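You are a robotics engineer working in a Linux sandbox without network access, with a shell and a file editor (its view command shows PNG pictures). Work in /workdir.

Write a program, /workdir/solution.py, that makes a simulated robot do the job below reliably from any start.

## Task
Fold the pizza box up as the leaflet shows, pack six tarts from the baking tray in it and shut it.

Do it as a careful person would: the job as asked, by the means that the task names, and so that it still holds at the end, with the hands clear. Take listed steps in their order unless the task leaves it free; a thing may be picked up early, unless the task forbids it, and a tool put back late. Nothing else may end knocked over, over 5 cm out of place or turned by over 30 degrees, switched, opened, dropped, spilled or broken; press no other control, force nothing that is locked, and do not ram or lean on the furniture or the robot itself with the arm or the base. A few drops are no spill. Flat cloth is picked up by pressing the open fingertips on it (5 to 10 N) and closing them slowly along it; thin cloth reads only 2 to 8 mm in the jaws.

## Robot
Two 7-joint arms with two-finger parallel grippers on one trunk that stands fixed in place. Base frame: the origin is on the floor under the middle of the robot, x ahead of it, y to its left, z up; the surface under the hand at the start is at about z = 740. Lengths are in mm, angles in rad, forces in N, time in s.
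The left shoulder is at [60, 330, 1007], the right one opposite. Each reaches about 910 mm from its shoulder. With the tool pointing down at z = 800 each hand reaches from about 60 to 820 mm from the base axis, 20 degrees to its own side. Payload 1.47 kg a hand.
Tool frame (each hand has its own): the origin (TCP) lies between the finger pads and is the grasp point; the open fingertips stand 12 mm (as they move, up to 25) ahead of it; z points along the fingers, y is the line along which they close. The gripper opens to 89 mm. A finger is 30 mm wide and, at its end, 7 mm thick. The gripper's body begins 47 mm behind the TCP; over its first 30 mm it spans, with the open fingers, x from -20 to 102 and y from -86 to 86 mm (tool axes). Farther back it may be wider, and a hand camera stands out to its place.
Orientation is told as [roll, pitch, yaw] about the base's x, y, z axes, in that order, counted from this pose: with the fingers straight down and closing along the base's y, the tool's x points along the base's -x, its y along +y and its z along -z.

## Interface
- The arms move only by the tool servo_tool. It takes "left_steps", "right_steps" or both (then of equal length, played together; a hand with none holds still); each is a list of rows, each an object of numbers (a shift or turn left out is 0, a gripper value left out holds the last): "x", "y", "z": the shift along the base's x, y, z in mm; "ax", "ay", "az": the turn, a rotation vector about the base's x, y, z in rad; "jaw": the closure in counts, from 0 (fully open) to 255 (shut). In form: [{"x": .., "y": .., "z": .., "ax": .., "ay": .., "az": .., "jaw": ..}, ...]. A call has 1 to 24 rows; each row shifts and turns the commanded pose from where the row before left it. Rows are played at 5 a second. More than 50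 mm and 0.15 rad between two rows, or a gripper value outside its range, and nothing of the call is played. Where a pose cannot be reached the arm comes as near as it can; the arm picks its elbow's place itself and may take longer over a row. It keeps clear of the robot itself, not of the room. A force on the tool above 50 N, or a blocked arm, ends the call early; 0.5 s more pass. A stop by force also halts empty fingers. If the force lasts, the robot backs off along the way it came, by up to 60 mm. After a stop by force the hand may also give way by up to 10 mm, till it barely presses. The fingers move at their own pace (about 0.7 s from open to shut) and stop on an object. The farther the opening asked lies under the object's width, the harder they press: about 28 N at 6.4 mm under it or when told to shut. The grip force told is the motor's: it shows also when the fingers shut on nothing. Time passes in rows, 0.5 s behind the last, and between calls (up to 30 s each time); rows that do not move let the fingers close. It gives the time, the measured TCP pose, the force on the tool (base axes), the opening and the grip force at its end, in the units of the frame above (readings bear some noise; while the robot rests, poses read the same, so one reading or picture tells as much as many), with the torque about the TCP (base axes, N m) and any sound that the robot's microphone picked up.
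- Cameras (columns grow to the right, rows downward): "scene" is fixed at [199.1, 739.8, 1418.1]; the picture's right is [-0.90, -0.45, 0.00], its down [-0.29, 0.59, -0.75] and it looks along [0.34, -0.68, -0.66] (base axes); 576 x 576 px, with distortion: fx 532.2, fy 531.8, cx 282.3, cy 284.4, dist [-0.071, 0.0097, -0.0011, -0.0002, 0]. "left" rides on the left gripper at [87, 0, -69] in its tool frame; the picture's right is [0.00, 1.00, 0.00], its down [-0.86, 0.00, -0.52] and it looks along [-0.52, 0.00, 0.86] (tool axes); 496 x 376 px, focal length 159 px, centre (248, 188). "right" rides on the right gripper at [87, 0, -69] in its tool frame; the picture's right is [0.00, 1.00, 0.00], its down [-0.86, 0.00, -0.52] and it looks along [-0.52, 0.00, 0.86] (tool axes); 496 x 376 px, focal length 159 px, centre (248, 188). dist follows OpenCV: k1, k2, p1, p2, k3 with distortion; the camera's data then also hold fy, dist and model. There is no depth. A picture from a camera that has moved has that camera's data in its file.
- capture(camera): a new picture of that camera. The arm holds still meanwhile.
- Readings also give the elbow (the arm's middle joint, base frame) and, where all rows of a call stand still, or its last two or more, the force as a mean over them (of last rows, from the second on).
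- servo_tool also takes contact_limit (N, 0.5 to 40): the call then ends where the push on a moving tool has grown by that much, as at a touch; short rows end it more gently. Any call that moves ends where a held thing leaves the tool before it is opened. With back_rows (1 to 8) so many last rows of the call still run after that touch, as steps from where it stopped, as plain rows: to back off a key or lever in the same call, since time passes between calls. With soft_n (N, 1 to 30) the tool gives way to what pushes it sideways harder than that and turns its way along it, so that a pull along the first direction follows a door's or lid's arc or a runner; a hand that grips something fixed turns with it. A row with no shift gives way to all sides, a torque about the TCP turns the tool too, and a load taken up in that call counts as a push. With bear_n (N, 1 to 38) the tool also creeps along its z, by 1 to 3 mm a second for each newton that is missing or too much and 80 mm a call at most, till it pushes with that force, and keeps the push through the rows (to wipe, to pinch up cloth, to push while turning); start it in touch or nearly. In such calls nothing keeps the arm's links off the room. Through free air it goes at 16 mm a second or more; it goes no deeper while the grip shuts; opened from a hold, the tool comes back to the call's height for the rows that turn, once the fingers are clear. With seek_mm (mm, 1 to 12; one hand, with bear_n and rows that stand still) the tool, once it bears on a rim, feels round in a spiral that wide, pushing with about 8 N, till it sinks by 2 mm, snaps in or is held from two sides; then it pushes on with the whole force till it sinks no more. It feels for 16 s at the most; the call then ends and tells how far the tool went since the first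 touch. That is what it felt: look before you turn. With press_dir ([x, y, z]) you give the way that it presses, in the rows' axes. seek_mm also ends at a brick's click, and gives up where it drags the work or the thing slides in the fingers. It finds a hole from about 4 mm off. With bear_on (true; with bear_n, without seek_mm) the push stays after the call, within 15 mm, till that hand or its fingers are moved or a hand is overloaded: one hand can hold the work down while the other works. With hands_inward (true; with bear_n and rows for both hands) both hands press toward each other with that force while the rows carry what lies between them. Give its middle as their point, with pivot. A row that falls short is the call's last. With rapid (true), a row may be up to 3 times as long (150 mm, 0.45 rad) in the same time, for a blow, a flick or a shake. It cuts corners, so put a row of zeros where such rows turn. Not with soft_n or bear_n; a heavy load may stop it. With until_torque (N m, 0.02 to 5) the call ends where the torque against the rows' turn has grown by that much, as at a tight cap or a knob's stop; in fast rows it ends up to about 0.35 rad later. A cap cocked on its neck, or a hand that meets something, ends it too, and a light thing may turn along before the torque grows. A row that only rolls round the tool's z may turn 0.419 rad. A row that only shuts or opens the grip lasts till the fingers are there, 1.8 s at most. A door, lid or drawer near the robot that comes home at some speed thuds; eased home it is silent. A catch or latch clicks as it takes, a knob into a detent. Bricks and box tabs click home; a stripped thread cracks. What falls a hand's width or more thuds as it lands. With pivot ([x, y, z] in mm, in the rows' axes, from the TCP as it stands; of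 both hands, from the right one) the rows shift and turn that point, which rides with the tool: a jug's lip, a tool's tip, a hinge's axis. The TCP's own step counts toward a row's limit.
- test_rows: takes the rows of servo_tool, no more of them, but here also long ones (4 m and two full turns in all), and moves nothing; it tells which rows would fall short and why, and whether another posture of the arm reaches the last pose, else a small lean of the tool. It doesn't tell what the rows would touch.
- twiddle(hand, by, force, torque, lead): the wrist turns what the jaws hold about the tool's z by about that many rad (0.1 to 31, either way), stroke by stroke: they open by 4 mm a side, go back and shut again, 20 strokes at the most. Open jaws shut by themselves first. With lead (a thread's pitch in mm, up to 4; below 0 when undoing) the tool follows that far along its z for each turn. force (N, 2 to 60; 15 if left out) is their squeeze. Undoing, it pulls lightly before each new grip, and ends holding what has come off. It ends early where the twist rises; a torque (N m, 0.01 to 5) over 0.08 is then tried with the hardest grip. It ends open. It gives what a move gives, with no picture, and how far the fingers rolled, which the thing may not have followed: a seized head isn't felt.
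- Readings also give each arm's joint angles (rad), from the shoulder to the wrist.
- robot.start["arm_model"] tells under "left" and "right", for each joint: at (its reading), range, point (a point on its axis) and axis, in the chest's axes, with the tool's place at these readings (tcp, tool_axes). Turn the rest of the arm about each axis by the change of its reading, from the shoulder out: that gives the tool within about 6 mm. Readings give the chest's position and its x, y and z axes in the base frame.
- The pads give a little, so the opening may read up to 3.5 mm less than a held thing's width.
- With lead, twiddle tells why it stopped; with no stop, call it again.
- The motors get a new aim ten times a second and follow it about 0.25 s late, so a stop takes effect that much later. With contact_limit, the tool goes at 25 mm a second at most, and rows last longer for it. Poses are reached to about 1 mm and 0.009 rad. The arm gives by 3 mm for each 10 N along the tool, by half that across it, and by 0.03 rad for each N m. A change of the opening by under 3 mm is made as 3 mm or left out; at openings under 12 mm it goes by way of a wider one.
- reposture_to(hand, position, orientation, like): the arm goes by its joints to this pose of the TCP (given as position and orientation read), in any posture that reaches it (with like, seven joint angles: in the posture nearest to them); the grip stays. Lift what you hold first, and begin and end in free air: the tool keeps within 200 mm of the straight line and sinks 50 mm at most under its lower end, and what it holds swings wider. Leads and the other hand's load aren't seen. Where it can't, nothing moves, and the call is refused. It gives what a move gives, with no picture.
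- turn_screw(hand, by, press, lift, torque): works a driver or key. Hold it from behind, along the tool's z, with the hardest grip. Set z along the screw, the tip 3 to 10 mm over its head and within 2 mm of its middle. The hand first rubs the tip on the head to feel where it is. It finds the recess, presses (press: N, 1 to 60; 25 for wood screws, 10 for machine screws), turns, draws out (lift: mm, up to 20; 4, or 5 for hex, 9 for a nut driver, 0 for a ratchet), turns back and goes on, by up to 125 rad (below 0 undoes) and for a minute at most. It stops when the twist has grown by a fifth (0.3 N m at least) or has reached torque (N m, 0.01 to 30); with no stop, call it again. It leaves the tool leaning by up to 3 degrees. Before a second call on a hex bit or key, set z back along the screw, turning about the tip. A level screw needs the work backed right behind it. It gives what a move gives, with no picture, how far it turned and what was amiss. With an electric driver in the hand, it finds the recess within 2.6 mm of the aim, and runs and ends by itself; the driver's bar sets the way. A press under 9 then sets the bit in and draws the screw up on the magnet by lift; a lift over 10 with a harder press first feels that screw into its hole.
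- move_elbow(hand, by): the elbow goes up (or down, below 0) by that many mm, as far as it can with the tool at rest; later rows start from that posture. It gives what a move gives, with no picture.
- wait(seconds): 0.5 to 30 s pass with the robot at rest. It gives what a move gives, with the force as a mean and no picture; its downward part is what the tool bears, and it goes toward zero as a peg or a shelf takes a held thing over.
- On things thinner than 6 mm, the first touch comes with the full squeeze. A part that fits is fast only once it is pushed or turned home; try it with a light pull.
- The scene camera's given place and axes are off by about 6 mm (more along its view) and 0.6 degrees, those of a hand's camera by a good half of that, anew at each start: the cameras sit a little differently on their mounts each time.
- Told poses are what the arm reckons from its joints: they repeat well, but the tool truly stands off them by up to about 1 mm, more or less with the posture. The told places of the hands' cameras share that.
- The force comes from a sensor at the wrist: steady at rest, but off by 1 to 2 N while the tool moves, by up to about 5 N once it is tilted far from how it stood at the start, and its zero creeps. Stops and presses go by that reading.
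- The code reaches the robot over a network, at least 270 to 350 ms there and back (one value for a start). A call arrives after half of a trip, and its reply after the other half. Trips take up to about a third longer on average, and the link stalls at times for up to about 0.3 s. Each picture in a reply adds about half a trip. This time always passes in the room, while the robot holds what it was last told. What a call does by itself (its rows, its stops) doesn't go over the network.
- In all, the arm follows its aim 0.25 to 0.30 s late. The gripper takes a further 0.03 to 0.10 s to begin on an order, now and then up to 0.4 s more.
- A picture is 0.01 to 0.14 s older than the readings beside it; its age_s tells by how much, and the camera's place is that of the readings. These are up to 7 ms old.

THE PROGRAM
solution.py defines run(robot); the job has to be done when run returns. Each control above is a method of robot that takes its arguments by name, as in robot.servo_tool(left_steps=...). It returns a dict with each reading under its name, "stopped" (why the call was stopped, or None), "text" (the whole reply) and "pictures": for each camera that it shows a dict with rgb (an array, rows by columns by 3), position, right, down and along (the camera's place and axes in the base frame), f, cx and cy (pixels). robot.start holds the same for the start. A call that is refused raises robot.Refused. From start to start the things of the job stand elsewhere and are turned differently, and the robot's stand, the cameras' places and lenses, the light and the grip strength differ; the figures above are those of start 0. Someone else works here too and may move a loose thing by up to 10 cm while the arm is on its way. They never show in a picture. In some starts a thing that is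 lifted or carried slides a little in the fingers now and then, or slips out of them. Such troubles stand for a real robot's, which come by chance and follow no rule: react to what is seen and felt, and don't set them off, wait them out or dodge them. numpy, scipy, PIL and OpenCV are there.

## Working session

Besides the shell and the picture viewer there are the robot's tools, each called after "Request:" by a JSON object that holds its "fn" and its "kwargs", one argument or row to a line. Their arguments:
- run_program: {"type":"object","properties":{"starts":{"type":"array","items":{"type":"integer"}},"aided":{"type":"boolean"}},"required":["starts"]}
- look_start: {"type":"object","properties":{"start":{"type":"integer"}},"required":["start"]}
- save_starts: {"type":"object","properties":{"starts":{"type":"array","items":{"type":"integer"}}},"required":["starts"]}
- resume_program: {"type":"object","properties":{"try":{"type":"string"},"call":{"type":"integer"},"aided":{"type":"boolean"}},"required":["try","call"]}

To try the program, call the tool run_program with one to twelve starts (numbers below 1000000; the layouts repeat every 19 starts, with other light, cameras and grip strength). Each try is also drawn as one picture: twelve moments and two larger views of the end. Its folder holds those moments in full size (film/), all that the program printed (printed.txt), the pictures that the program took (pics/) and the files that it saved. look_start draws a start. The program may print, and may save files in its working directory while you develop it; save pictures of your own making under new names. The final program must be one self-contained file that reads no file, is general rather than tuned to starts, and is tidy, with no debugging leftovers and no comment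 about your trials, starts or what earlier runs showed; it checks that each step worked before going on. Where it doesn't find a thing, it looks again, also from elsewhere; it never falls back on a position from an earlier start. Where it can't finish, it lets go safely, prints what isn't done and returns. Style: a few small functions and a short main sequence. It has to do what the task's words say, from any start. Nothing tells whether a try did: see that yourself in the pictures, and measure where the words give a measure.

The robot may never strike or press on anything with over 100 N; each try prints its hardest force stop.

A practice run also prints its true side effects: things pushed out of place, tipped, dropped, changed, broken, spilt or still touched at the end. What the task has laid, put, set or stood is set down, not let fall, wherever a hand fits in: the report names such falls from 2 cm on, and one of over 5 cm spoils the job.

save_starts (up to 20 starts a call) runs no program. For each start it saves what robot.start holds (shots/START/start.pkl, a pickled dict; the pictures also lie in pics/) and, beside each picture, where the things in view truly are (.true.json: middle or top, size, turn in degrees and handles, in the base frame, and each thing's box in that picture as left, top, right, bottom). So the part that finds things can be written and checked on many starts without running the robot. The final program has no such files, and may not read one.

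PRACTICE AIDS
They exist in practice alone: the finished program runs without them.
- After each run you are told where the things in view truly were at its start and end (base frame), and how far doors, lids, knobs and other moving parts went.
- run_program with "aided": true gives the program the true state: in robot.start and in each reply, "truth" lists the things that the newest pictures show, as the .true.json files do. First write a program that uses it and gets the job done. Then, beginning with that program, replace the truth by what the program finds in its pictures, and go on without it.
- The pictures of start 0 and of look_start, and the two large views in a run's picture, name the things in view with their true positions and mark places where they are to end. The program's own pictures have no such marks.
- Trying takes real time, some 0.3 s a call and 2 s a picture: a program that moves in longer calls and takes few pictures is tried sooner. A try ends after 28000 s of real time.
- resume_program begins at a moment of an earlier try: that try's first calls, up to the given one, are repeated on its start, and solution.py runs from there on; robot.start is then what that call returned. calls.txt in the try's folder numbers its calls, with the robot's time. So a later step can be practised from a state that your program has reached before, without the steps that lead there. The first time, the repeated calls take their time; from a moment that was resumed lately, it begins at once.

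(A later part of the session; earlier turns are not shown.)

```bash
cd /workdir && sed -n 1,520p solution.py
```

```text
"""Fold a pizza box from its flat blank, pack six tarts in it and shut it.

Lengths are in mm, angles in degrees and forces in N. The box frame has its origin on the table
under the middle of the bottom panel: u runs across the box, v from the front wall to the lid.

The box is found by fitting a jointed model of the blank to the hand cameras' pictures. Card springs
back, so each crease is bent past its angle and held there a while. One hand always holds the box.
"""
import re
from contextlib import suppress
from dataclasses import dataclass, field, replace
from typing import NamedTuple

import cv2
import numpy as np
from scipy.spatial.transform import Rotation

HANDS = ("left", "right")
SHOULDER = {"left": np.array([60.0, 330.0, 1007.0]), "right": np.array([60.0, -330.0, 1007.0])}
WRIST = 265.0            # from the TCP back to the wrist
REACH = 695.0            # from the shoulder to the wrist, at most
TABLE = 740.0
UP = np.array([0.0, 0.0, 1.0])
OPEN = 88.7              # the widest opening of the jaws
SLACK = 8.7              # a narrow opening at which empty jaws never squeeze
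FINGER = 15.0            # half a finger's width


class Trouble(Exception):
    """A step cannot be finished."""


# ---------------------------------------------------------------------------------------- geometry

def sin(angle):
    return np.sin(np.radians(angle))


def cos(angle):
    return np.cos(np.radians(angle))


def turn(axis, angle):
    return Rotation.from_euler(axis, angle, degrees=True).as_matrix()


def attitude(yaw, roll=0.0, pitch=0.0):
    """Tool axes: fingers down, turned by yaw, then tipped towards +y (roll) and -x (pitch)."""
    return turn("y", pitch) @ turn("x", roll) @ turn("z", yaw) @ np.diag([-1.0, 1.0, -1.0])


def tip_length(opening):
    """How far the fingertips stand ahead of the TCP."""
    return np.sqrt(55.0 ** 2 - (opening / 2 - 9) ** 2) - 30.1


class Pose(NamedTuple):
    tcp: np.ndarray
    axes: np.ndarray
    opening: float

    def shifted(self, by):
        return self._replace(tcp=self.tcp + by)

    def opened(self, opening):
        return self._replace(opening=opening)

    @property
    def tip(self):
        return self.tcp + self.axes[:, 2] * tip_length(self.opening)


def tip_at(point, axes, opening=SLACK, aside=0.0):
    """The pose that has the fingertips' middle, or the spot `aside` along the tool's y, at point."""
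    return Pose(point - axes @ [0.0, aside, tip_length(opening)], axes, opening)


def leant(axes, towards, angle):
    """These tool axes with the fingers tipped towards a level direction."""
    hinge = np.cross(towards, UP)
    return Rotation.from_rotvec(np.radians(angle) * hinge / np.linalg.norm(hinge)).as_matrix() @ axes


def reaching(hand, pose):
    """This pose, leant about its fingertips as far as it takes to be within the arm's reach."""
    for angle in range(31):
        trial = tip_at(pose.tip, leant(pose.axes, pose.tip - SHOULDER[hand], angle), pose.opening)
        if np.linalg.norm(trial.tcp - WRIST * trial.axes[:, 2] - SHOULDER[hand]) < REACH:
            break
    return trial


def twist_between(start, end):
    return Rotation.from_matrix(end.axes @ start.axes.T).as_rotvec()


def rows_needed(start, end, step):
    return int(np.ceil(max(np.linalg.norm(end.tcp - start.tcp) / step,
                           np.linalg.norm(twist_between(start, end)) / 0.12, 1)))


def between(start, end, count):
    """The poses of so many rows from start to end."""
    twist = twist_between(start, end)
    return [Pose(start.tcp + (end.tcp - start.tcp) * share,
                 Rotation.from_rotvec(twist * share).as_matrix() @ start.axes, end.opening)
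            for share in np.arange(1, count + 1) / count]


# -------------------------------------------------------------------------------------------- arms

class Arms:
    """Both arms, moved through absolute poses."""

    JOINT_GIVE = np.array([1.7, 1.15, 1.2, 1.45, 0.9, 0.4, 0.0]) * 1e-6   # rad for each N mm
    HOME = {"left": ([440, 520, TABLE + 300], 135, [0.2, -0.25, -0.65, 2.05, -0.15, 1.35, -1.05]),
            "right": ([430, -300, TABLE + 280], -135, [1.2, -0.6, -0.9, 2.2, -0.5, 1.35, -0.25])}

    def __init__(self, robot):
        self.robot, self.now, self.model = robot, robot.start, robot.start["arm_model"]
        self.aim = {hand: self.pose(hand) for hand in HANDS}
        self.heard = ""

    def pose(self, hand):
        axes = Rotation.from_euler("xyz", self.now[hand + "_orientation"]).as_matrix()
        return Pose(np.array(self.now[hand + "_position"], float), axes @ attitude(0),
                    self.width(hand))

    def width(self, hand):
        return float(self.now[hand + "_width"])

    def squeeze(self, hand):
        return float(self.now[hand + "_gripper_force"])

    def force(self, hand):
        return np.array(self.now[hand + "_wrist_force"], float)

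    def give(self, hand):
        """The matrix that tells how far the tool yields to a force in the present posture."""
        model = self.model[hand]
        axes, shift, joints = np.eye(3), np.zeros(3), []
        for axis, point, zero, angle in zip(np.array(model["axis"]), np.array(model["point"]),
                                            model["at"], self.now[hand + "_joint angles"]):
            joints.append((axes @ axis, axes @ point + shift))
            bend = Rotation.from_rotvec(axis * (angle - zero)).as_matrix()
            axes, shift = axes @ bend, shift + axes @ (point - bend @ point)
        tcp = axes @ np.array(model["tcp"]) + shift
        levers = np.array([np.cross(axis, tcp - point) for axis, point in joints])
        return levers.T @ (self.JOINT_GIVE[:, None] * levers) + 0.18 * np.eye(3)

    def wait(self, seconds):
        self.note(self.robot.wait(seconds=seconds))

    def go_home(self, hand):
        """If the way is free, take up a posture from which the work lies within the joints' ranges."""
        position, yaw, joints = self.HOME[hand]
        with suppress(self.robot.Refused):
            self.note(self.robot.reposture_to(hand=hand, position=position, like=joints,
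                                              orientation=[0, 0, float(np.radians(yaw))]))
            self.aim[hand] = self.pose(hand)

    def note(self, reply):
        self.now = reply
        self.heard += reply.get("heard") or ""

    def rows(self, hand, poses):
        rows, last = [], self.aim[hand]
        for pose in poses:
            row = dict(zip(("x", "y", "z", "ax", "ay", "az"),
                           np.r_[pose.tcp - last.tcp, twist_between(last, pose)].tolist()))
            if pose.opening != last.opening:
                row["jaw"] = int(np.clip(round(255 * (1 - pose.opening / OPEN)), 0, 255))
            rows.append(row)
            last = pose
        return rows

    def plan(self, paths, step, count):
        """Cut paths of equally many poses into rows, so that the hands pass their poses together."""
        plan = {hand: [self.aim[hand]] for hand in paths}
        for goals in zip(*paths.values()):
            rows = max(count, *(rows_needed(plan[hand][-1], goal, step) for hand, goal in zip(paths, goals)))
            for hand, goal in zip(paths, goals):
                plan[hand] += between(plan[hand][-1], goal, rows)
        return {hand: poses[1:] for hand, poses in plan.items()}

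    def move(self, paths, step=40.0, count=1, touch=None):
        """Move the hands along their lists of poses, in `count` rows or more to each pose.

        With `touch` the move ends where the push has grown by so much; it then returns False.
        """
        plan = self.plan(paths, step, count)
        while any(plan.values()):
            steps = {hand + "_steps": self.rows(hand, poses[:24]) for hand, poses in plan.items()}
            self.note(self.robot.servo_tool(**steps, **({"contact_limit": touch} if touch else {})))
            stop = self.now["stopped"]
            if not stop:
                self.aim.update({hand: poses[:24][-1] for hand, poses in plan.items()})
                plan = {hand: poses[24:] for hand, poses in plan.items()}
                self.check_arrival(plan)
                continue
            done = int((re.findall(r"row (\d+)", stop) or [1])[0]) - 1
            rest = {hand: poses[done:] or poses[-1:] for hand, poses in plan.items()}
            size = len(next(iter(rest.values())))
            rest = {hand: rest.get(hand, [self.aim[hand]] * size) for hand in HANDS}
            self.aim = {hand: self.pose(hand) for hand in HANDS}
            if "held thing left" in stop:
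                plan = self.plan(rest, 40.0, 1)
            elif touch:
                self.move({hand: poses[:1] for hand, poses in rest.items() if hand not in paths})
                return False
            else:
                raise Trouble("a move was stopped: " + stop)
        return True

    def check_arrival(self, hands):
        """A hand that presses on something stays short of its aim; a free one must not."""
        for hand in hands:
            pose, aim = self.pose(hand), self.aim[hand]
            error = np.linalg.norm(np.r_[pose.tcp - aim.tcp, 100 * twist_between(pose, aim)])
            if error > (48 if np.linalg.norm(self.force(hand)) > 4 else 10):
                self.aim.update({hand: self.pose(hand).opened(self.aim[hand].opening) for hand in hands})
                raise Trouble("the %s hand does not reach its place" % hand)

    def go(self, hand, *path, **options):
        return self.move({hand: list(path)}, **options)

    def settle(self, hand, *path, **options):
        """Move through free air, and count further moves from where the hand then reads."""
        self.go(hand, *path, path[-1], **options)
        self.aim[hand] = self.aim[hand]._replace(tcp=self.pose(hand).tcp)

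    def land(self, hand, contact, press, above=20.0):
        """Come down on the table or the card so gently that nothing bounces, and press on it."""
        self.settle(hand, contact.shifted(UP * above), contact.shifted(UP * 5), step=25)
        free, sink = self.force(hand), -self.give(hand) @ UP
        pushes = np.linspace(0, 1, 9 if press > 10 else 4) ** 1.5 * min(press, 0.8 * press + 1)
        self.go(hand, contact.shifted(UP * 3.5), contact.shifted(UP * 2),
                *[contact.shifted(sink * push) for push in pushes], count=2)
        if press > 10:
            excess = self.force(hand) - free - UP * press
            self.go(hand, self.aim[hand].shifted(self.give(hand) @ excess), count=2)


# ----------------------------------------------------------------------------------------- the box

CARD = 2.7               # thickness
HALF_U, HALF_V = 96.5, 101.5          # the creases round the bottom panel
SIDE_EDGE, EAR_CREASE = 142.0, 98.5
TOP_CREASE, INNER_CREASE, FRONT_EDGE = -146.4, -153.4, -197.0
LID_CREASE, WING_CREASE, FLAP_CREASE, FLAP_EDGE = 146.9, 91.4, 340.0, 378.0
RIM = 47.8               # height of the finished front wall
TART, TART_TOP = 52.0, 23.0           # a tart's width, and its rim's height over the table
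NEAR, FAR = -1, 1        # the signs of u
FRONT, BACK = -1, 1      # the signs of v


class Panel(NamedTuple):
    parent: object
    crease: tuple        # a point of the crease, on the flat blank
    axis: tuple          # the panel folds up about this direction
    outline: list


def strip(start, end, half, half_at_end=None):
    far = half_at_end or half
    return [(-half, start), (half, start), (far, end), (-far, end)]


def blank_panels():
    panels = {
        "bottom": Panel(None, (0, 0), (1, 0), strip(-HALF_V, HALF_V, HALF_U)),
        "front": Panel("bottom", (0, -HALF_V), (-1, 0), strip(-HALF_V, TOP_CREASE, 97.5)),
        "top": Panel("front", (0, TOP_CREASE), (-1, 0), strip(TOP_CREASE, INNER_CREASE, 94.5)),
        "inner": Panel("top", (0, INNER_CREASE), (-1, 0), strip(INNER_CREASE, FRONT_EDGE, 94, 91.5)),
        "back": Panel("bottom", (0, HALF_V), (1, 0), strip(HALF_V, LID_CREASE, 97)),
        "lid": Panel("back", (0, LID_CREASE), (1, 0), strip(LID_CREASE, FLAP_CREASE, 92.5)),
        "flap": Panel("lid", (0, FLAP_CREASE), (1, 0), strip(FLAP_CREASE, FLAP_EDGE, 88, 76))}
    side = [(HALF_U, -EAR_CREASE), (SIDE_EDGE, -EAR_CREASE), (SIDE_EDGE, EAR_CREASE),
            (HALF_U, EAR_CREASE)]
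    wing = [(91.4, 153.5), (98.5, 154), (106.4, 159), (115.4, 169), (122.4, 180), (129.6, 193.5),
            (129.6, 320.5), (91.4, 334)]
    tab = [(37, FRONT_EDGE), (38.5, -200), (69.5, -200), (71, FRONT_EDGE)]
    for su in (NEAR, FAR):
        for name, parent, crease, outline in (("side", "bottom", HALF_U, side),
                                              ("wing", "lid", WING_CREASE, wing),
                                              ("tab", "inner", 0, tab)):
            panels[name, su] = Panel(parent, (su * crease, 0), (0, -su),
                                     [(su * u, v) for u, v in outline])
        for sv, end in ((FRONT, 157.2), (BACK, 151.8)):
            ear = [(100, EAR_CREASE), (140.4, EAR_CREASE), (140.4, end - 19), (130.5, end), (100, end)]
            panels["ear", su, sv] = Panel(("side", su), (0, sv * EAR_CREASE), (sv, 0),
                                          [(su * u, sv * v) for u, v in ear])
    return panels


PANELS = blank_panels()


@dataclass(frozen=True)
class Box:
    """Where the box is, how far it is tipped over its front edge, and its creases' angles."""
    x: float
    y: float
    yaw: float
    tilt: float = 0.0
    folds: dict = field(default_factory=dict)

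    def folded(self, folds):
        return replace(self, folds={**self.folds, **folds})

    def fold(self, name):
        return self.folds.get(name, 0.0)

    def loose(self, others=()):
        """The creases that have been bent and are not locked, and these others."""
        locked = ("front", "top", "inner", "side") if self.fold("inner") > 80 else ()
        return [name for name in PANELS if name in others or name in self.folds
                and name not in locked and name[0] not in locked]

    @property
    def axes(self):
        return turn("z", self.yaw) @ turn("x", self.tilt)

    def way(self, u, v, h=0.0):
        return self.axes @ [u, v, h]

    def at(self, u, v, h=0.0):
        edge = HALF_V + CARD / 2
        return [self.x, self.y, TABLE] + turn("z", self.yaw) @ [0, -edge, 0] + self.way(u, v + edge, h)

    def holds(self, point):
        """Whether a point lies over the bottom panel."""
        return np.abs((point - self.at(0, 0)) @ self.axes)[:2].max() < HALF_U

    def facing(self, yaw, roll=0.0, pitch=0.0):
        return self.axes @ attitude(yaw, roll, pitch)

    def panel(self, name):
        """The axes and origin that carry a point of the flat blank's middle plane to its place."""
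        parent, crease, axis, _ = PANELS[name]
        if parent is None:
            return self.axes, self.at(0, 0, CARD / 2)
        axes, origin = self.panel(parent)
        bend = Rotation.from_rotvec(np.radians(self.fold(name)) * np.r_[axis, 0]).as_matrix()
        return axes @ bend, origin + axes @ (np.eye(3) - bend) @ np.r_[crease, 0]

    def on(self, name, u, v, h=0.0):
        axes, origin = self.panel(name)
        return origin + axes @ [u, v, h]


# ------------------------------------------------------------------------------------------ vision

def edge_samples(outline, spacing=6.0):
    """Points along an outline, each with a neighbour that has the panel on its left."""
    corners = np.array(outline, float)
    if cv2.contourArea(corners.astype("f4"), oriented=True) < 0:
        corners = corners[::-1]
    pairs = []
    for start, end in zip(corners, np.roll(corners, -1, axis=0)):
        length = np.linalg.norm(end - start)
        count = max(1, int(length / spacing))
        for share in (np.arange(count) + 0.5) / count:
            point = start + (end - start) * share
            pairs.append((point, point + (end - start) / length))
    return np.array(pairs)


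SAMPLES = {name: edge_samples(panel.outline) for name, panel in PANELS.items()}


def within(outline, points):
    """Which of the points lie within a convex outline."""
    corners = np.array(outline, float)
    edges = np.roll(corners, -1, axis=0) - corners
    offsets = points[:, None] - corners
    sides = edges[:, 0] * offsets[..., 1] - edges[:, 1] * offsets[..., 0]
    return (sides >= 0).all(1) | (sides <= 0).all(1)


@dataclass
class Camera:
    """What is learnt of a hand's camera: its mount's error (mm, degrees) and the card's warmth."""
    mount: np.ndarray
    card: float


def warmth(rgb):
    """log(red / blue), which tells card and tarts from the table and the robot in any shade."""
    return np.log(rgb[..., 0] / rgb[..., 2])


def smooth(picture):
    return cv2.GaussianBlur(np.asarray(picture["rgb"], "f4"), (0, 0), 0.7) + 2.0


def new_camera(picture):
    white_gripper = smooth(picture)[-25:, 170:330]
    return Camera(np.zeros(6), float(np.median(warmth(white_gripper))) + 0.52)


class View:
    """A picture of a hand's camera."""

    CONTRAST = 0.3       # the card is at least so much warmer than the table

    def __init__(self, picture, camera):
        self.camera, self.rgb = camera, smooth(picture)
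        self.told_place = np.array(picture["position"], float)
        self.told_axes = np.array([picture[key] for key in ("right", "down", "along")], float)
        self.focal, self.centre = picture["f"], np.array([picture["cx"], picture["cy"]]) - 0.5
        self.warmth = warmth(self.rgb) - camera.card
        self.card = np.clip(1 + self.warmth / self.CONTRAST, 0, 1)
        self.excess = self.rgb[..., 0] - np.exp(camera.card - 0.4).astype("f4") * self.rgb[..., 2]

    def pose(self):
        """The camera's place and axes, corrected for its mount."""
        mount = self.camera.mount
        return (self.told_place + mount[:3] @ self.told_axes,
                Rotation.from_rotvec(np.radians(mount[3:])).as_matrix() @ self.told_axes)

    def project(self, points):
        place, axes = self.pose()
        local = (points - place) @ axes.T
        return self.centre + self.focal * local[..., :2] / np.maximum(local[..., 2:], 1.0)

    def shows(self, pixels, margin=2):
        return ((pixels > margin) & (pixels < 2 * self.centre - margin)).all(-1)

    def read(self, image, pixels):
        pixels = np.clip(pixels, -9, 9999).astype("f4").reshape(len(pixels), -1, 2)
        return cv2.remap(image, pixels, None, cv2.INTER_LINEAR, borderMode=cv2.BORDER_REPLICATE)

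    def faces(self, box):
        """For each panel the axes and origin of the face that is turned to the camera."""
        place, faces = self.pose()[0], {}
        for name in PANELS:
            axes, origin = box.panel(name)
            lift = np.clip((place - origin) @ axes[:, 2], -CARD / 2, CARD / 2)
            faces[name] = axes, origin + axes[:, 2] * lift
        return faces

    def covers(self, box, pixels):
        """Which of the pixels the box would cover."""
        place, axes = self.pose()
        rays = np.c_[(pixels - self.centre) / self.focal, np.ones(len(pixels))] @ axes
        covered = np.zeros(len(pixels), bool)
        for name, (face, origin) in self.faces(box).items():
            eye, local = (place - origin) @ face, rays @ face
            depth = -eye[2] / np.where(np.abs(local[:, 2]) < 1e-9, 1e-9, local[:, 2])
            covered |= (depth > 0) & within(PANELS[name].outline, eye[:2] + local[:, :2] * depth[:, None])
        return covered

    def edge_points(self, box):
        """The places of all edge samples, each with its neighbour."""
        return np.concatenate([origin + SAMPLES[name] @ axes[:, :2].T
                               for name, (axes, origin) in self.faces(box).items()])

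    def edges(self, box):
        return self.project(self.edge_points(box))

    def silhouette(self, box):
        """The samples on the box's expected outline: their numbers, pixels and outward normals."""
        edges = self.edges(box)
        pixels, along = edges[:, 0], edges[:, 1] - edges[:, 0]
        normals = along[:, ::-1] * [1, -1] / (np.linalg.norm(along, axis=1, keepdims=True) + 1e-9)
        probes = pixels + normals * np.array([-4.0, -1.0, 1.0, 4.0])[:, None, None]
        covered = self.covers(box, probes.reshape(-1, 2)).reshape(4, -1)
        keep = (covered[0] == covered[1]) & (covered[2] == covered[3]) & (covered[0] != covered[3])
        keep = np.flatnonzero(keep & self.shows(pixels, 5))
        return keep, pixels[keep], normals[keep] * np.where(covered[0, keep], 1, -1)[:, None]

    def find_edges(self, pixels, normals, reach):
        """How far along each normal the card ends, and whether such an edge is seen at all."""
        offsets = np.arange(-reach - 3, reach + 3.1, 0.5)
        lines = pixels[:, None] + normals[:, None] * offsets[:, None]
        steps = cv2.filter2D(self.read(self.card, lines), -1, np.array([[1.0] * 6 + [0] + [-1.0] * 6]) / 6)
        steps[:, :6] = steps[:, -6:] = 0
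        best = (steps - 0.15 * np.abs(offsets) / reach).argmax(1)
        slope = np.maximum(-np.gradient(self.read(self.excess, lines), axis=1), 0) ** 2
        slope *= np.abs(np.arange(len(offsets)) - best[:, None]) <= 4
        return slope @ offsets / (slope.sum(1) + 1e-9), steps[np.arange(len(best)), best] > 0.35


def fit(views, box, creases=(), cameras=(), reaches=(12, 12, 6, 3, 3)):
    """Fit the box's outline to the views: its place, and if asked these creases and the mounts.

    Returns the box and the share of its outline that was seen where it should be.
    """
    guess = np.r_[box.x, box.y, box.yaw, [box.fold(name) for name in creases], np.zeros(6 * len(cameras))]
    spread = np.r_[30, 30, 8, [15] * len(creases), [5, 5, 5, 0.6, 0.6, 0.6] * len(cameras)]

    def apply(values):
        for camera, mount in zip(cameras, values[3 + len(creases):].reshape(-1, 6)):
            camera.mount = mount
        return replace(box, x=values[0], y=values[1], yaw=values[2]).folded(dict(zip(creases, values[3:])))

    def heights(values, outlines):
        trial = apply(values)
        return np.concatenate([(view.edges(trial)[keep, 0] * normals).sum(1)
                               for view, (keep, _, normals) in zip(views, outlines)])

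    values = np.concatenate([guess[:3 + len(creases)]] + [camera.mount for camera in cameras])
    for reach in reaches:
        outlines = [view.silhouette(apply(values)) for view in views]
        if min(len(keep) for keep, _, _ in outlines) < 10:
            return box, 0.0
        gaps, seen = map(np.concatenate, zip(*[view.find_edges(pixels, normals, reach)
                                               for view, (_, pixels, normals) in zip(views, outlines)]))
        base = heights(values, outlines)
        nudges = 0.01 * np.eye(len(values))
        slopes = np.array([heights(values + nudge, outlines) - base for nudge in nudges]).T / 0.01
        change = np.zeros(len(values))
        for scale in np.geomspace(reach, reach / 5, 6):
            weights = seen / (1 + ((gaps - slopes @ change) / scale) ** 2) ** 2
            change = np.linalg.solve(slopes.T @ (weights[:, None] * slopes) + np.diag(4 / spread ** 2),
                                     slopes.T @ (weights * gaps) + 4 * (guess - values) / spread ** 2)
        values = values + change
    return apply(values), np.mean(seen & (np.abs(gaps - slopes @ change) < 1.5))
```

```bash
cd /workdir && sed -n 520,1000p solution.py
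```

```text
def search(view, box, span=130.0, swing=36.0):
    """The place within `span` and `swing` of this one where the box's outline shows best."""
    keep, _, normals = view.silhouette(box)
    if len(keep) < 10:
        return box
    place, axes = view.pose()
    points = view.edge_points(box)[keep[::2], 0]
    across = np.cross(np.cross(points - place, normals[::2] @ axes[:2]), points - place)
    across *= 12 / np.linalg.norm(across, axis=1, keepdims=True)
    probes = np.r_[points - across, points + across] - [box.x, box.y, 0]
    steps = np.arange(-span, span + 1, 10.0)
    spots = np.array([[box.x + x, box.y + y, 0] for x in steps for y in steps])
    best = (-np.inf, box)
    for yaw in np.arange(-swing, swing + 1, 4.0):
        pixels = view.project(spots[:, None] + probes @ turn("z", yaw).T)
        card = (view.read(view.card, pixels) - 0.5) * view.shows(pixels)
        score = card[:, :len(points)].sum(1) - card[:, len(points):].sum(1)
        x, y, _ = spots[score.argmax()]
        if score.max() > best[0]:
            best = (score.max(), replace(box, x=x, y=y, yaw=box.yaw + yaw))
    return best[1]


def likeliest(view, boxes, favour=0):
    """The box that explains the picture best; the first may miss so many more pixels."""
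    pixels = np.mgrid[2:view.card.shape[1]:4, 2:view.card.shape[0]:4].reshape(2, -1).T.astype(float)
    card = view.read(view.card, pixels)[:, 0] > 0.5
    misses = [np.sum(view.covers(box, pixels) != card) for box in boxes]
    misses[0] -= favour
    return boxes[int(np.argmin(misses))]


def find_tarts(view, middle, span):
    """The middles of the tarts' tops that the view shows within `span` of a place."""
    cell = max(1.0, span / 150)
    steps = np.arange(-span, span + 0.1, cell)
    grid = np.stack(np.broadcast_arrays(middle[0] + steps[:, None], middle[1] + steps, TABLE + TART_TOP), -1)
    pixels = view.project(grid)
    red, _, blue = np.moveaxis(view.read(view.rgb, pixels), -1, 0)
    excess = red - np.exp(view.camera.card + 0.1) * blue
    pastry = (np.clip(excess / 35, 0, 1) * view.shows(pixels)).astype("f4")
    around = np.arange(-int(32 / cell), int(32 / cell) + 1) * cell
    radius = np.hypot(*np.meshgrid(around, around))

    def mean(inner, outer):
        ring = ((radius >= inner) & (radius < outer)).astype("f4")
        return cv2.filter2D(pastry, -1, ring / ring.sum())

    score = (mean(18, TART / 2) - mean(TART / 2, 32)) * (mean(0, 20) > 0.5)
    tarts = []
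    while score.max() > 0.2:
        peak = grid[np.unravel_index(score.argmax(), score.shape)]
        tarts.append(peak)
        score[np.linalg.norm(grid - peak, axis=-1) < 0.85 * TART] = 0
    return tarts


# ----------------------------------------------------------------------------------------- looking

LEFT_TABLE, RIGHT_TABLE = (540.0, 220.0), (620.0, -120.0)      # the middles of the areas that are searched


class Job:
    """The robot, its cameras and what is known of the box and the tray."""

    def __init__(self, robot):
        self.robot, self.arms = robot, Arms(robot)
        self.cameras = {hand: new_camera(robot.start["pictures"][hand]) for hand in HANDS}
        self.box = None
        self.tray = []           # where the tarts were first seen
        self.packed = []         # the slots of the box that have been filled
        self.holder = None       # the hand that holds the box
        self.pressing = None     # its pose, while it presses the box straight down
        self.source = None       # the pose at which the last tart was taken

    def view(self, hand, pose=None):
        if pose is not None:
            self.arms.go(hand, *[reaching(hand, pose)] * 2)
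        return View(self.robot.capture(camera=hand)["pictures"][hand], self.cameras[hand])

    def lookouts(self, hand, creases):
        """Poses from which this hand sees the box and these creases, the best first."""
        box = self.box
        u = 5 if ("side", FAR) in creases else -40
        v = 130 if hand == "left" else -110
        height = 270 if box.fold("back") > 15 else 150
        return [Pose(box.at(u + du, v + dv, height + dh), box.facing(180), SLACK)
                for du, dv, dh in ((0, 0, 0), (40, -20, 70), (-30, 30, 120))]

    def measure(self, hand, *creases, states=({},)):
        """Look at the box and bring it up to date.

        These creases may be far from where they were, and the box may be in any of these states.
        """
        for pose in self.lookouts(hand, creases):
            view = self.view(hand, pose)
            for moved in (False, True):
                guesses = [self.box.folded(state) for state in states]
                if moved:
                    guesses = [search(view, guess) for guess in guesses]
                box = likeliest(view, [fit([view], guess)[0] for guess in guesses])
                for name in creases:
                    trials = [box.folded({name: angle}) for angle in range(-10, 121, 10)]
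                    box = likeliest(view, [box] + trials, 12)
                box, share = fit([view], box, box.loose(creases), reaches=(8, 6, 3, 3))
                if share > 0.45:
                    self.box = box
                    return box
        raise Trouble("the box is not to be seen")


def other(hand):
    return HANDS[hand == "left"]


def attempts(what, count=3):
    """Count tries at a step; the caller leaves the loop once the step has worked."""
    yield from range(count)
    raise Trouble(what)


def find_blank(job):
    """Search the table for the flat blank, from where the left hand is and then from elsewhere."""
    camera, guess = job.cameras["left"], Box(*LEFT_TABLE, 0)
    stations = [Pose(np.array([x, y, TABLE + 300]), attitude(90), OPEN)
                for x, y in ((450, 250), (550, 100), (500, 400))]
    for station in [None] + stations:
        view = job.view("left", station)
        box, share = fit([view], search(view, guess, 240, 72), cameras=[camera])
        if share > 0.6:
            job.box = box
            return
        camera.mount = np.zeros(6)
    raise Trouble("the blank is not to be seen")


def near(point, others, distance):
    return any(np.linalg.norm(point[:2] - other[:2]) < distance for other in others)


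def survey(job, wanted):
    """Look over the table until two views agree on so many tarts outside the box."""
    middle = np.mean(job.tray, axis=0)[:2] if job.tray else RIGHT_TABLE
    sightings, tarts = [], []
    for dx, dy, height in ((-60, -30, 230), (-50, 50, 230), (-110, 140, 290), (-20, -90, 260),
                           (-150, -40, 290), (-60, 0, 330), (-160, 220, 300)):
        station = np.array([min(middle[0] + dx, 630), middle[1] + dy, TABLE + height])
        view = job.view("right", Pose(station, attitude(180), SLACK))
        seen = [tart for tart in find_tarts(view, middle, 330) if not job.box.holds(tart)]
        tarts += [tart for tart in seen if near(tart, sightings, 15) and not near(tart, tarts, 35)]
        sightings += seen
        if len(tarts) >= wanted:
            break
        if seen and not job.tray:
            middle = np.median(sightings, axis=0)[:2]
    return tarts


def find_tray(job):
    aside = job.arms.aim["right"].opened(SLACK)
    tarts = survey(job, 6)
    job.arms.go("right", aside)
    if len(tarts) < 6:
        raise Trouble("six tarts are not to be seen")
    job.tray = sorted(tarts, key=lambda tart: np.linalg.norm(tart - np.median(tarts, axis=0)))[:6]


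def tray_edge(job):
    """The y of the tray's edge on the box's side."""
    return max(tart[1] for tart in job.tray) + 45


def calibrate(job):
    """Learn how the cameras sit on the hands, from views of the flat blank."""
    arms = job.arms
    for _ in attempts("the cameras' views of the blank do not agree"):
        box = job.box
        views = []
        for yaw, u in ((180, 0), (135, -20), (90, 0)):
            arms.move({"left": [Pose(box.at(u, 150, 130), box.facing(yaw), SLACK)] * 2,
                       "right": [Pose(box.at(u, -130, 130), box.facing(-yaw), SLACK)] * 2})
            views += [job.view(hand) for hand in HANDS]
        box, _ = fit(views[:1], search(views[0], box))
        job.box, share = fit(views, box, cameras=list(job.cameras.values()), reaches=(16, 12, 8, 6, 3, 3))
        if share > 0.6:
            break
    for view in views[:2]:
        bottom = np.array([job.box.at(u, v) for u in (-50, 0, 50) for v in (-50, -25, 0, 25, 50)])
        view.camera.card += float(np.median(view.read(view.warmth, view.project(bottom))))


# ---------------------------------------------------------------------------------- the flat blank

def slanted(hand, point, box):
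    """Fingers slanted by 45 degrees, away from the other hand, with their lowest edge at point."""
    axes = box.facing(90, -45) if hand == "left" else box.facing(270, 45)
    return tip_at(point + UP * FINGER * sin(45), axes)


def turned(box, yaw):
    """The flat blank turned to this yaw, about the point that rests when its front is pushed aside."""
    x, y, _ = box.at(0, 300) - turn("z", yaw) @ [0, 300, 0]
    return replace(box, x=x, y=y, yaw=yaw)


def drag_blank(job, x, y):
    """Slide the blank towards a place under the left hand's trailing fingertips, which slip by a third."""
    arms, box = job.arms, job.box
    way = np.array([x - box.x, y - box.y, 0])
    way *= min(1, 120 / np.linalg.norm(way))
    axes = leant(box.facing(180), -way, 17)
    lowest = np.abs(axes[2, :2]) @ [FINGER, SLACK / 2 + 7]
    contact = tip_at(box.at(0, 25, CARD + lowest) - 0.3 * way, axes)
    arms.land("left", contact, 7)
    arms.go("left", arms.aim["left"].shifted(1.5 * way), step=12)
    arms.go("left", arms.aim["left"].shifted(UP * 25), count=2)
    job.box = replace(box, x=box.x + way[0], y=box.y + way[1])


def turn_blank(job, by):
    """Turn the blank by pushing on the edge of a side, near the front."""
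    arms, box = job.arms, job.box

    def beside(place, gap, height):
        return tip_at(place.at(-np.sign(by) * (SIDE_EDGE + FINGER + gap), -85, height), place.facing(180))

    arms.land("left", beside(box, 10, 0), 3, 40)
    height = arms.pose("left").tcp[2] - beside(box, 10, 0).tcp[2] + 1.1       # just off the table, as felt
    arms.go("left", beside(box, 10, height), beside(box, 0, height), count=3)
    path = [turned(box, box.yaw + share * by) for share in np.linspace(0, 1, 15)]
    arms.go("left", *[beside(place, 0, height) for place in path], step=8)
    job.box = path[-1]
    arms.go("left", beside(job.box, 10, 3), beside(job.box, 10, 40), count=2)


def bring_blank(job):
    """Lay the blank beside the tray, where both hands reach all its edges."""
    find_blank(job)
    for hand in HANDS:
        job.arms.go_home(hand)
    find_tray(job)
    x = np.mean(job.tray, axis=0)[0] - 130
    target = Box(np.clip(x, 445, 500), tray_edge(job) + 250, -15)
    for _ in attempts("the blank cannot be moved into reach", 24):
        box = job.measure("left")
        stage, skew = turned(target, box.yaw), target.yaw - box.yaw
        x, y = (np.clip(stage.x, 480, 515), stage.y) if abs(skew) > 4 else (target.x, target.y)
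        if np.hypot(box.x - x, box.y - y) > (30 if abs(skew) > 4 else 14):
            drag_blank(job, x, y)
        elif abs(skew) > 4:
            turn_blank(job, np.clip(skew, -20, 20))
        else:
            break
    calibrate(job)


# ---------------------------------------------------------------------------------- sides and ears

def hold_down(job, hand):
    """Press the bottom panel to the table with this hand, and look at it with the other."""
    arms = job.arms
    if job.holder != hand:
        let_up(job)
        stand_back(job, other(hand))
        box = job.measure(hand)
        contact = slanted(hand, box.at(0, 10, CARD) if hand == "left" else box.at(15, -35, CARD), box)
        arms.go(hand, contact.shifted(UP * 80), step=25)
        arms.land(hand, contact, min(32, 26 / arms.give(hand)[2, 2]))      # yielding farther counts as blocked
        job.holder, job.pressing = hand, arms.aim[hand]
    job.measure(other(hand))


def bracing(job, force):
    """The pose in which the hand that holds the box down also pushes it along the table."""
    return job.pressing.shifted(job.arms.give(job.holder) @ force)


def let_up(job):
    """Take away the hand that presses the box down."""
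    hand, job.holder = job.holder, None
    if hand:
        pose = job.arms.aim[hand]._replace(tcp=job.arms.pose(hand).tcp)
        job.arms.go(hand, pose.shifted(UP * 3), pose.shifted(UP * 130), count=3)


def stand_back(job, hand):
    """Leave the room over the box's bottom to the other hand."""
    job.arms.go(hand, tip_at(job.box.at(-20, 210 if hand == "left" else -200, 130), job.box.facing(180)))


def break_side(job, crease, inward, push=16.5, lift=6.4):
    """Push on a flat side's free edge and lift it by friction, so that its crease keeps a bend.

    Returns the point of the crease as it was felt.
    """
    arms, length = job.arms, SIDE_EDGE - HALF_U

    def at(distance, height, force=np.zeros(3)):
        point = crease - inward * (distance + FINGER) + UP * height
        return tip_at(point + arms.give("left") @ force, job.box.facing(180))

    arms.land("left", at(length + 6, 0), 2, 90)
    arms.move({"left": [at(length, 0, inward * push * 0.7 - UP * 6)],
               "right": [bracing(job, -inward * 7)]}, count=10)
    crease = arms.pose("left").opened(SLACK).tip + inward * (length + FINGER)
    path = [at(length, 0, inward * push - UP * 3)]
    for angle in np.r_[0:20:3, 22:51:4]:
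        along, normal = inward * cos(angle) - UP * sin(angle), inward * sin(angle) + UP * cos(angle)
        path.append(at(length * cos(angle), length * sin(angle),
                       push * along + lift * min(1, angle / 15) * normal))
    arms.move({"left": path, "right": [bracing(job, -inward * 11)] * len(path)})
    arms.move({"left": [at(length + 8, 27), at(length + 8, 3)], "right": [job.pressing] * 2}, count=3)
    return crease


def roll_side(job, crease, inward, push):
    """Get under a side that stands off the table and bend it well past upright."""
    arms, box, give = job.arms, job.box, job.arms.give("left")

    def at(distance, height, push=6.0, press=0.0):
        point = crease - inward * (distance + FINGER) + UP * height + box.way(0, 50)
        return tip_at(point + give @ (inward * push - UP * press), box.facing(180))

    def against(angle):
        return at(33 * cos(angle) + CARD / 2 * sin(angle), CARD / 2 * (1 - cos(angle)) + 33 * sin(angle),
                  7.5 * sin(angle), -7.5 * cos(angle))

    free = arms.force("left")
    arms.move({"left": [at(53, 3, 0)], "right": [bracing(job, -inward * 8)]})
    arms.go("left", at(43, 3, 1), at(37, 13, 3), at(30, 22, 5), at(20, 30), at(10, 33),
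            *[against(angle) for angle in (90, 105, 120, 135, 145, 152)], count=3)
    for _ in range(3):
        missing = np.clip(push - np.linalg.norm(arms.force("left") - free), -5, 5)
        arms.go("left", arms.aim["left"].shifted(give @ (0.5 * inward - UP) * missing), count=2)
    arms.wait(10)
    arms.go("left", at(-22, 30), at(-5, 38), at(20, 45), at(25, 90), step=15)
    arms.go("right", job.pressing)


def fold_side(job, su):
    name = ("side", su)
    for attempt in attempts("a side wall does not stay up", 4):
        box = job.measure("left", name)
        if box.fold(name) > 80:
            return
        crease, inward = box.at(su * HALF_U, 0), box.way(-su, 0)
        if box.fold(name) < 45:
            crease = break_side(job, crease, inward)
        else:
            start = tip_at(box.at(su * (SIDE_EDGE + 8 + FINGER), 0, 3), box.facing(180))
            job.arms.settle("left", start.shifted(UP * 90), start)
        roll_side(job, crease, inward, 19 + 2 * attempt)
        job.box = box.folded({name: 88.0, ("ear", su, FRONT): -15.0, ("ear", su, BACK): -15.0})


def fold_sides(job):
    hold_down(job, "right")
    for su in (NEAR, FAR):
        fold_side(job, su)


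def fold_ear(job, hand, su, sv):
    """Sweep an ear round its upright crease with the shut fingers."""
    arms, name = job.arms, ("ear", su, sv)

    def at(angle, height=10.0):
        clear = 11 * abs(sin(angle)) + FINGER * abs(cos(angle)) + CARD / 2
        along, inward = 30 * cos(angle) + clear * sin(angle), 30 * sin(angle) - clear * cos(angle)
        point = job.box.at(su * (HALF_U - inward), sv * (EAR_CREASE + along), height)
        return reaching(hand, tip_at(point, job.box.facing(180)))

    for _ in attempts("an ear does not stay folded in", 4):
        if job.box.fold(name) > 60:
            return
        hold_down(job, other(hand))
        arms.settle(hand, at(-60, 80), at(-60, 55))
        if arms.go(hand, *[at(angle) for angle in np.linspace(-60, 152, 15)], touch=8):
            arms.wait(5)
            arms.go(hand, at(130), at(100), at(80), at(65), step=20)
            job.box = job.box.folded({name: 88.0})
        arms.go(hand, reaching(hand, arms.aim[hand].shifted(UP * 70)), step=20)
        job.measure(hand, name)


def fold_ears(job):
    for hand, sv in (("left", BACK), ("right", FRONT)):
        for su in (FAR, NEAR):
            fold_ear(job, hand, su, sv)


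# --------------------------------------------------------------------------------------- the front

def lift_front(job):
    """Lift the front panels' edge with one finger, get the other one under it and bend their crease."""
    arms, box = job.arms, job.box
    edge, spread = box.at(0, FRONT_EDGE), 21.5

    def at(finger, depth, height, slope=0.0, lean=0.0, push=0.0, press=0.0):
        """The near (-1), the far (1) or both (0) fingers on the edge; slope raises the far one."""
        axes = box.axes @ turn("x", lean) @ turn("z", 5 * finger) @ turn("y", -slope) @ attitude(270)
        corner = edge + box.way(finger * spread, depth, height) + arms.give("right") @ box.way(0, push, -press)
        return tip_at(corner - axes[:, 0] * FINGER, axes, 2 * spread - 7, finger * spread)

    arms.land("right", at(1, -6, 0), 3, 90)
    arms.go("right", at(1, 0, 0, push=6, press=5), count=7)
    edge = edge + arms.pose("right").tcp - at(1, 0, 0).tcp
    arms.go("right", *[at(*stage) for stage in (
        (1, 0, 0, 0, 0, 9, 3), (1, 0, 4, 4, 0, 9), (1, 0.3, 8, 8, 0, 9), (1, 0.8, 11, 12, 0, 9),
        (0, 0.8, 6.5, 12, 0, 9), (-1, 1.5, 2, 12, 0, 9), (-1, 4, 8, 8, 8, 9), (0, 9, 16, 0, 25, 9),
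        (0, 17, 28, 0, 30, 8), (0, 27, 44, 0, 30, 6), (0, 41, 59, 0, 30, 5), (0, 56, 69, 0, 25, 4))], count=2)
    arms.go("right", at(0, 15, 45, 0, 25), at(0, -25, 40, 0, 15), at(0, -35, 60), count=2)


def pushing_front(job, wall, bend, lean, reach, push, opening=0.0):
    """The right hand's inner finger on the outside of the front panels, `reach` from their free edge."""
    top = max(bend / 2, bend - 13)
    box = job.box.folded({"front": wall, "top": top, "inner": bend - top})
    axes, (_, along, normal) = box.facing(180, lean), box.panel("inner")[0].T
    if wall + bend < 90 - lean:
        along, normal = axes[:, 2], -axes[:, 1]
    point = box.on("inner", 0, FRONT_EDGE, -CARD / 2) + along * reach
    return tip_at(point + job.arms.give("right") @ normal * push, axes, opening, -opening / 2 - 7)


def raise_front(job):
    """Push the lifted front panels upright, bend them at the wall's top and open the jaws over it.

    The jaws are shut for the push, as a single finger folds up when its back is pushed.
    Returns False if the panels were not felt.
    """
    arms = job.arms
    start = pushing_front(job, 18, 0, 0, 18, 0).shifted(job.box.way(0, -10))
    arms.settle("right", start.shifted(UP * 40), start)
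    free = arms.force("right")
    arms.go("right", *[pushing_front(job, *stage) for stage in (
        (20, 2, 10, 18, 0), (28, 8, 20, 18, 2), (38, 10, 20, 18, 2), (50, 10, 15, 18, 2), (62, 10, 5, 18, 2),
        (75, 12, 0, 18, 2), (88, 14, 0, 18, 2), (90, 28, 0, 18, 6), (90, 40, 2, 17, 7), (90, 52, 4, 16, 7),
        (90, 63, 5, 14, 7), (90, 73, 5, 13, 6))], count=2)
    arms.wait(3)
    if np.linalg.norm(arms.force("right") - free) < 1.5:
        return False
    job.box = job.box.folded({"front": 50.0, "top": 57.0, "inner": 50.0})
    arms.go("right", *[pushing_front(job, 90, 73, 5, 9 - opening / 20, 6, opening)
                       for opening in range(13, 62, 4)])
    arms.go("right", *[pushing_front(job, 90, bend, 8, 5, 5, opening) for bend, opening in (
        (82, 61), (92, 61), (94, 57), (96, 53), (97, 49), (98, 45))], count=2)
    return True


def catch_front(job):
    """Push a front that has sprung back upright again with the outer finger, the inner one over its top."""
    arms, box = job.arms, job.box
    arms.go("right", *[tip_at(box.at(0, depth - HALF_V, height), box.facing(180, lean), opening, opening / 2)
                       for depth, height, lean, opening in (
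        (-75, 90, 50, 70), (-60, 12, 50, 70), (-35, 12, 50, 70), (-20, 28, 50, 70), (-1, 38, 50, 70),
        (-1, 38, 50, 52), (-1, 38, 30, 46), (-1, 37, 8, 42))], count=3)


def roll_front_over(job):
    """With a finger on either side of the wall, turn the inner wall down and pinch it to the wall."""
    arms, box = job.arms, job.box

    def inner_finger(depth, height, opening, press=0.0, lean=0.0):
        point = box.at(0, depth - HALF_V, height) - arms.give("right") @ UP * press
        return tip_at(point, box.facing(180, lean), opening, -opening / 2)

    for bend, reach, opening, lean in ((100, 31, 42, 8), (108, 32, 42, 6), (116, 34, 42, 4), (125, 36, 42, 2),
                                       (135, 38, 38, 0), (145, 40, 33, 0), (153, 42, 29, 0)):
        depth = 6.5 + reach * sin(bend) - CARD / 2 * cos(bend)
        height = 45.5 + reach * cos(bend) + CARD / 2 * sin(bend)
        arms.go("right", inner_finger(depth, height, opening, 6, lean), count=2)
    arms.go("right", inner_finger(27, 4, 29, 2), count=2)
    # The fingers rise as they shut, which lifts the tabs over the bottom panel.
    for opening, height in ((23, 4), (17, 6), (11, 9), (0, 11), (0, 14), (0, 18)):
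        arms.go("right", inner_finger(opening / 2 + max(opening, 9.7) / 2 - CARD / 2, height, opening), count=3)
        if opening == 0 and arms.width("right") < 11.5:
            break
    arms.go("right", inner_finger(18, height, 29), count=3)
    arms.go("right", inner_finger(18, 80, 29), count=4)
```

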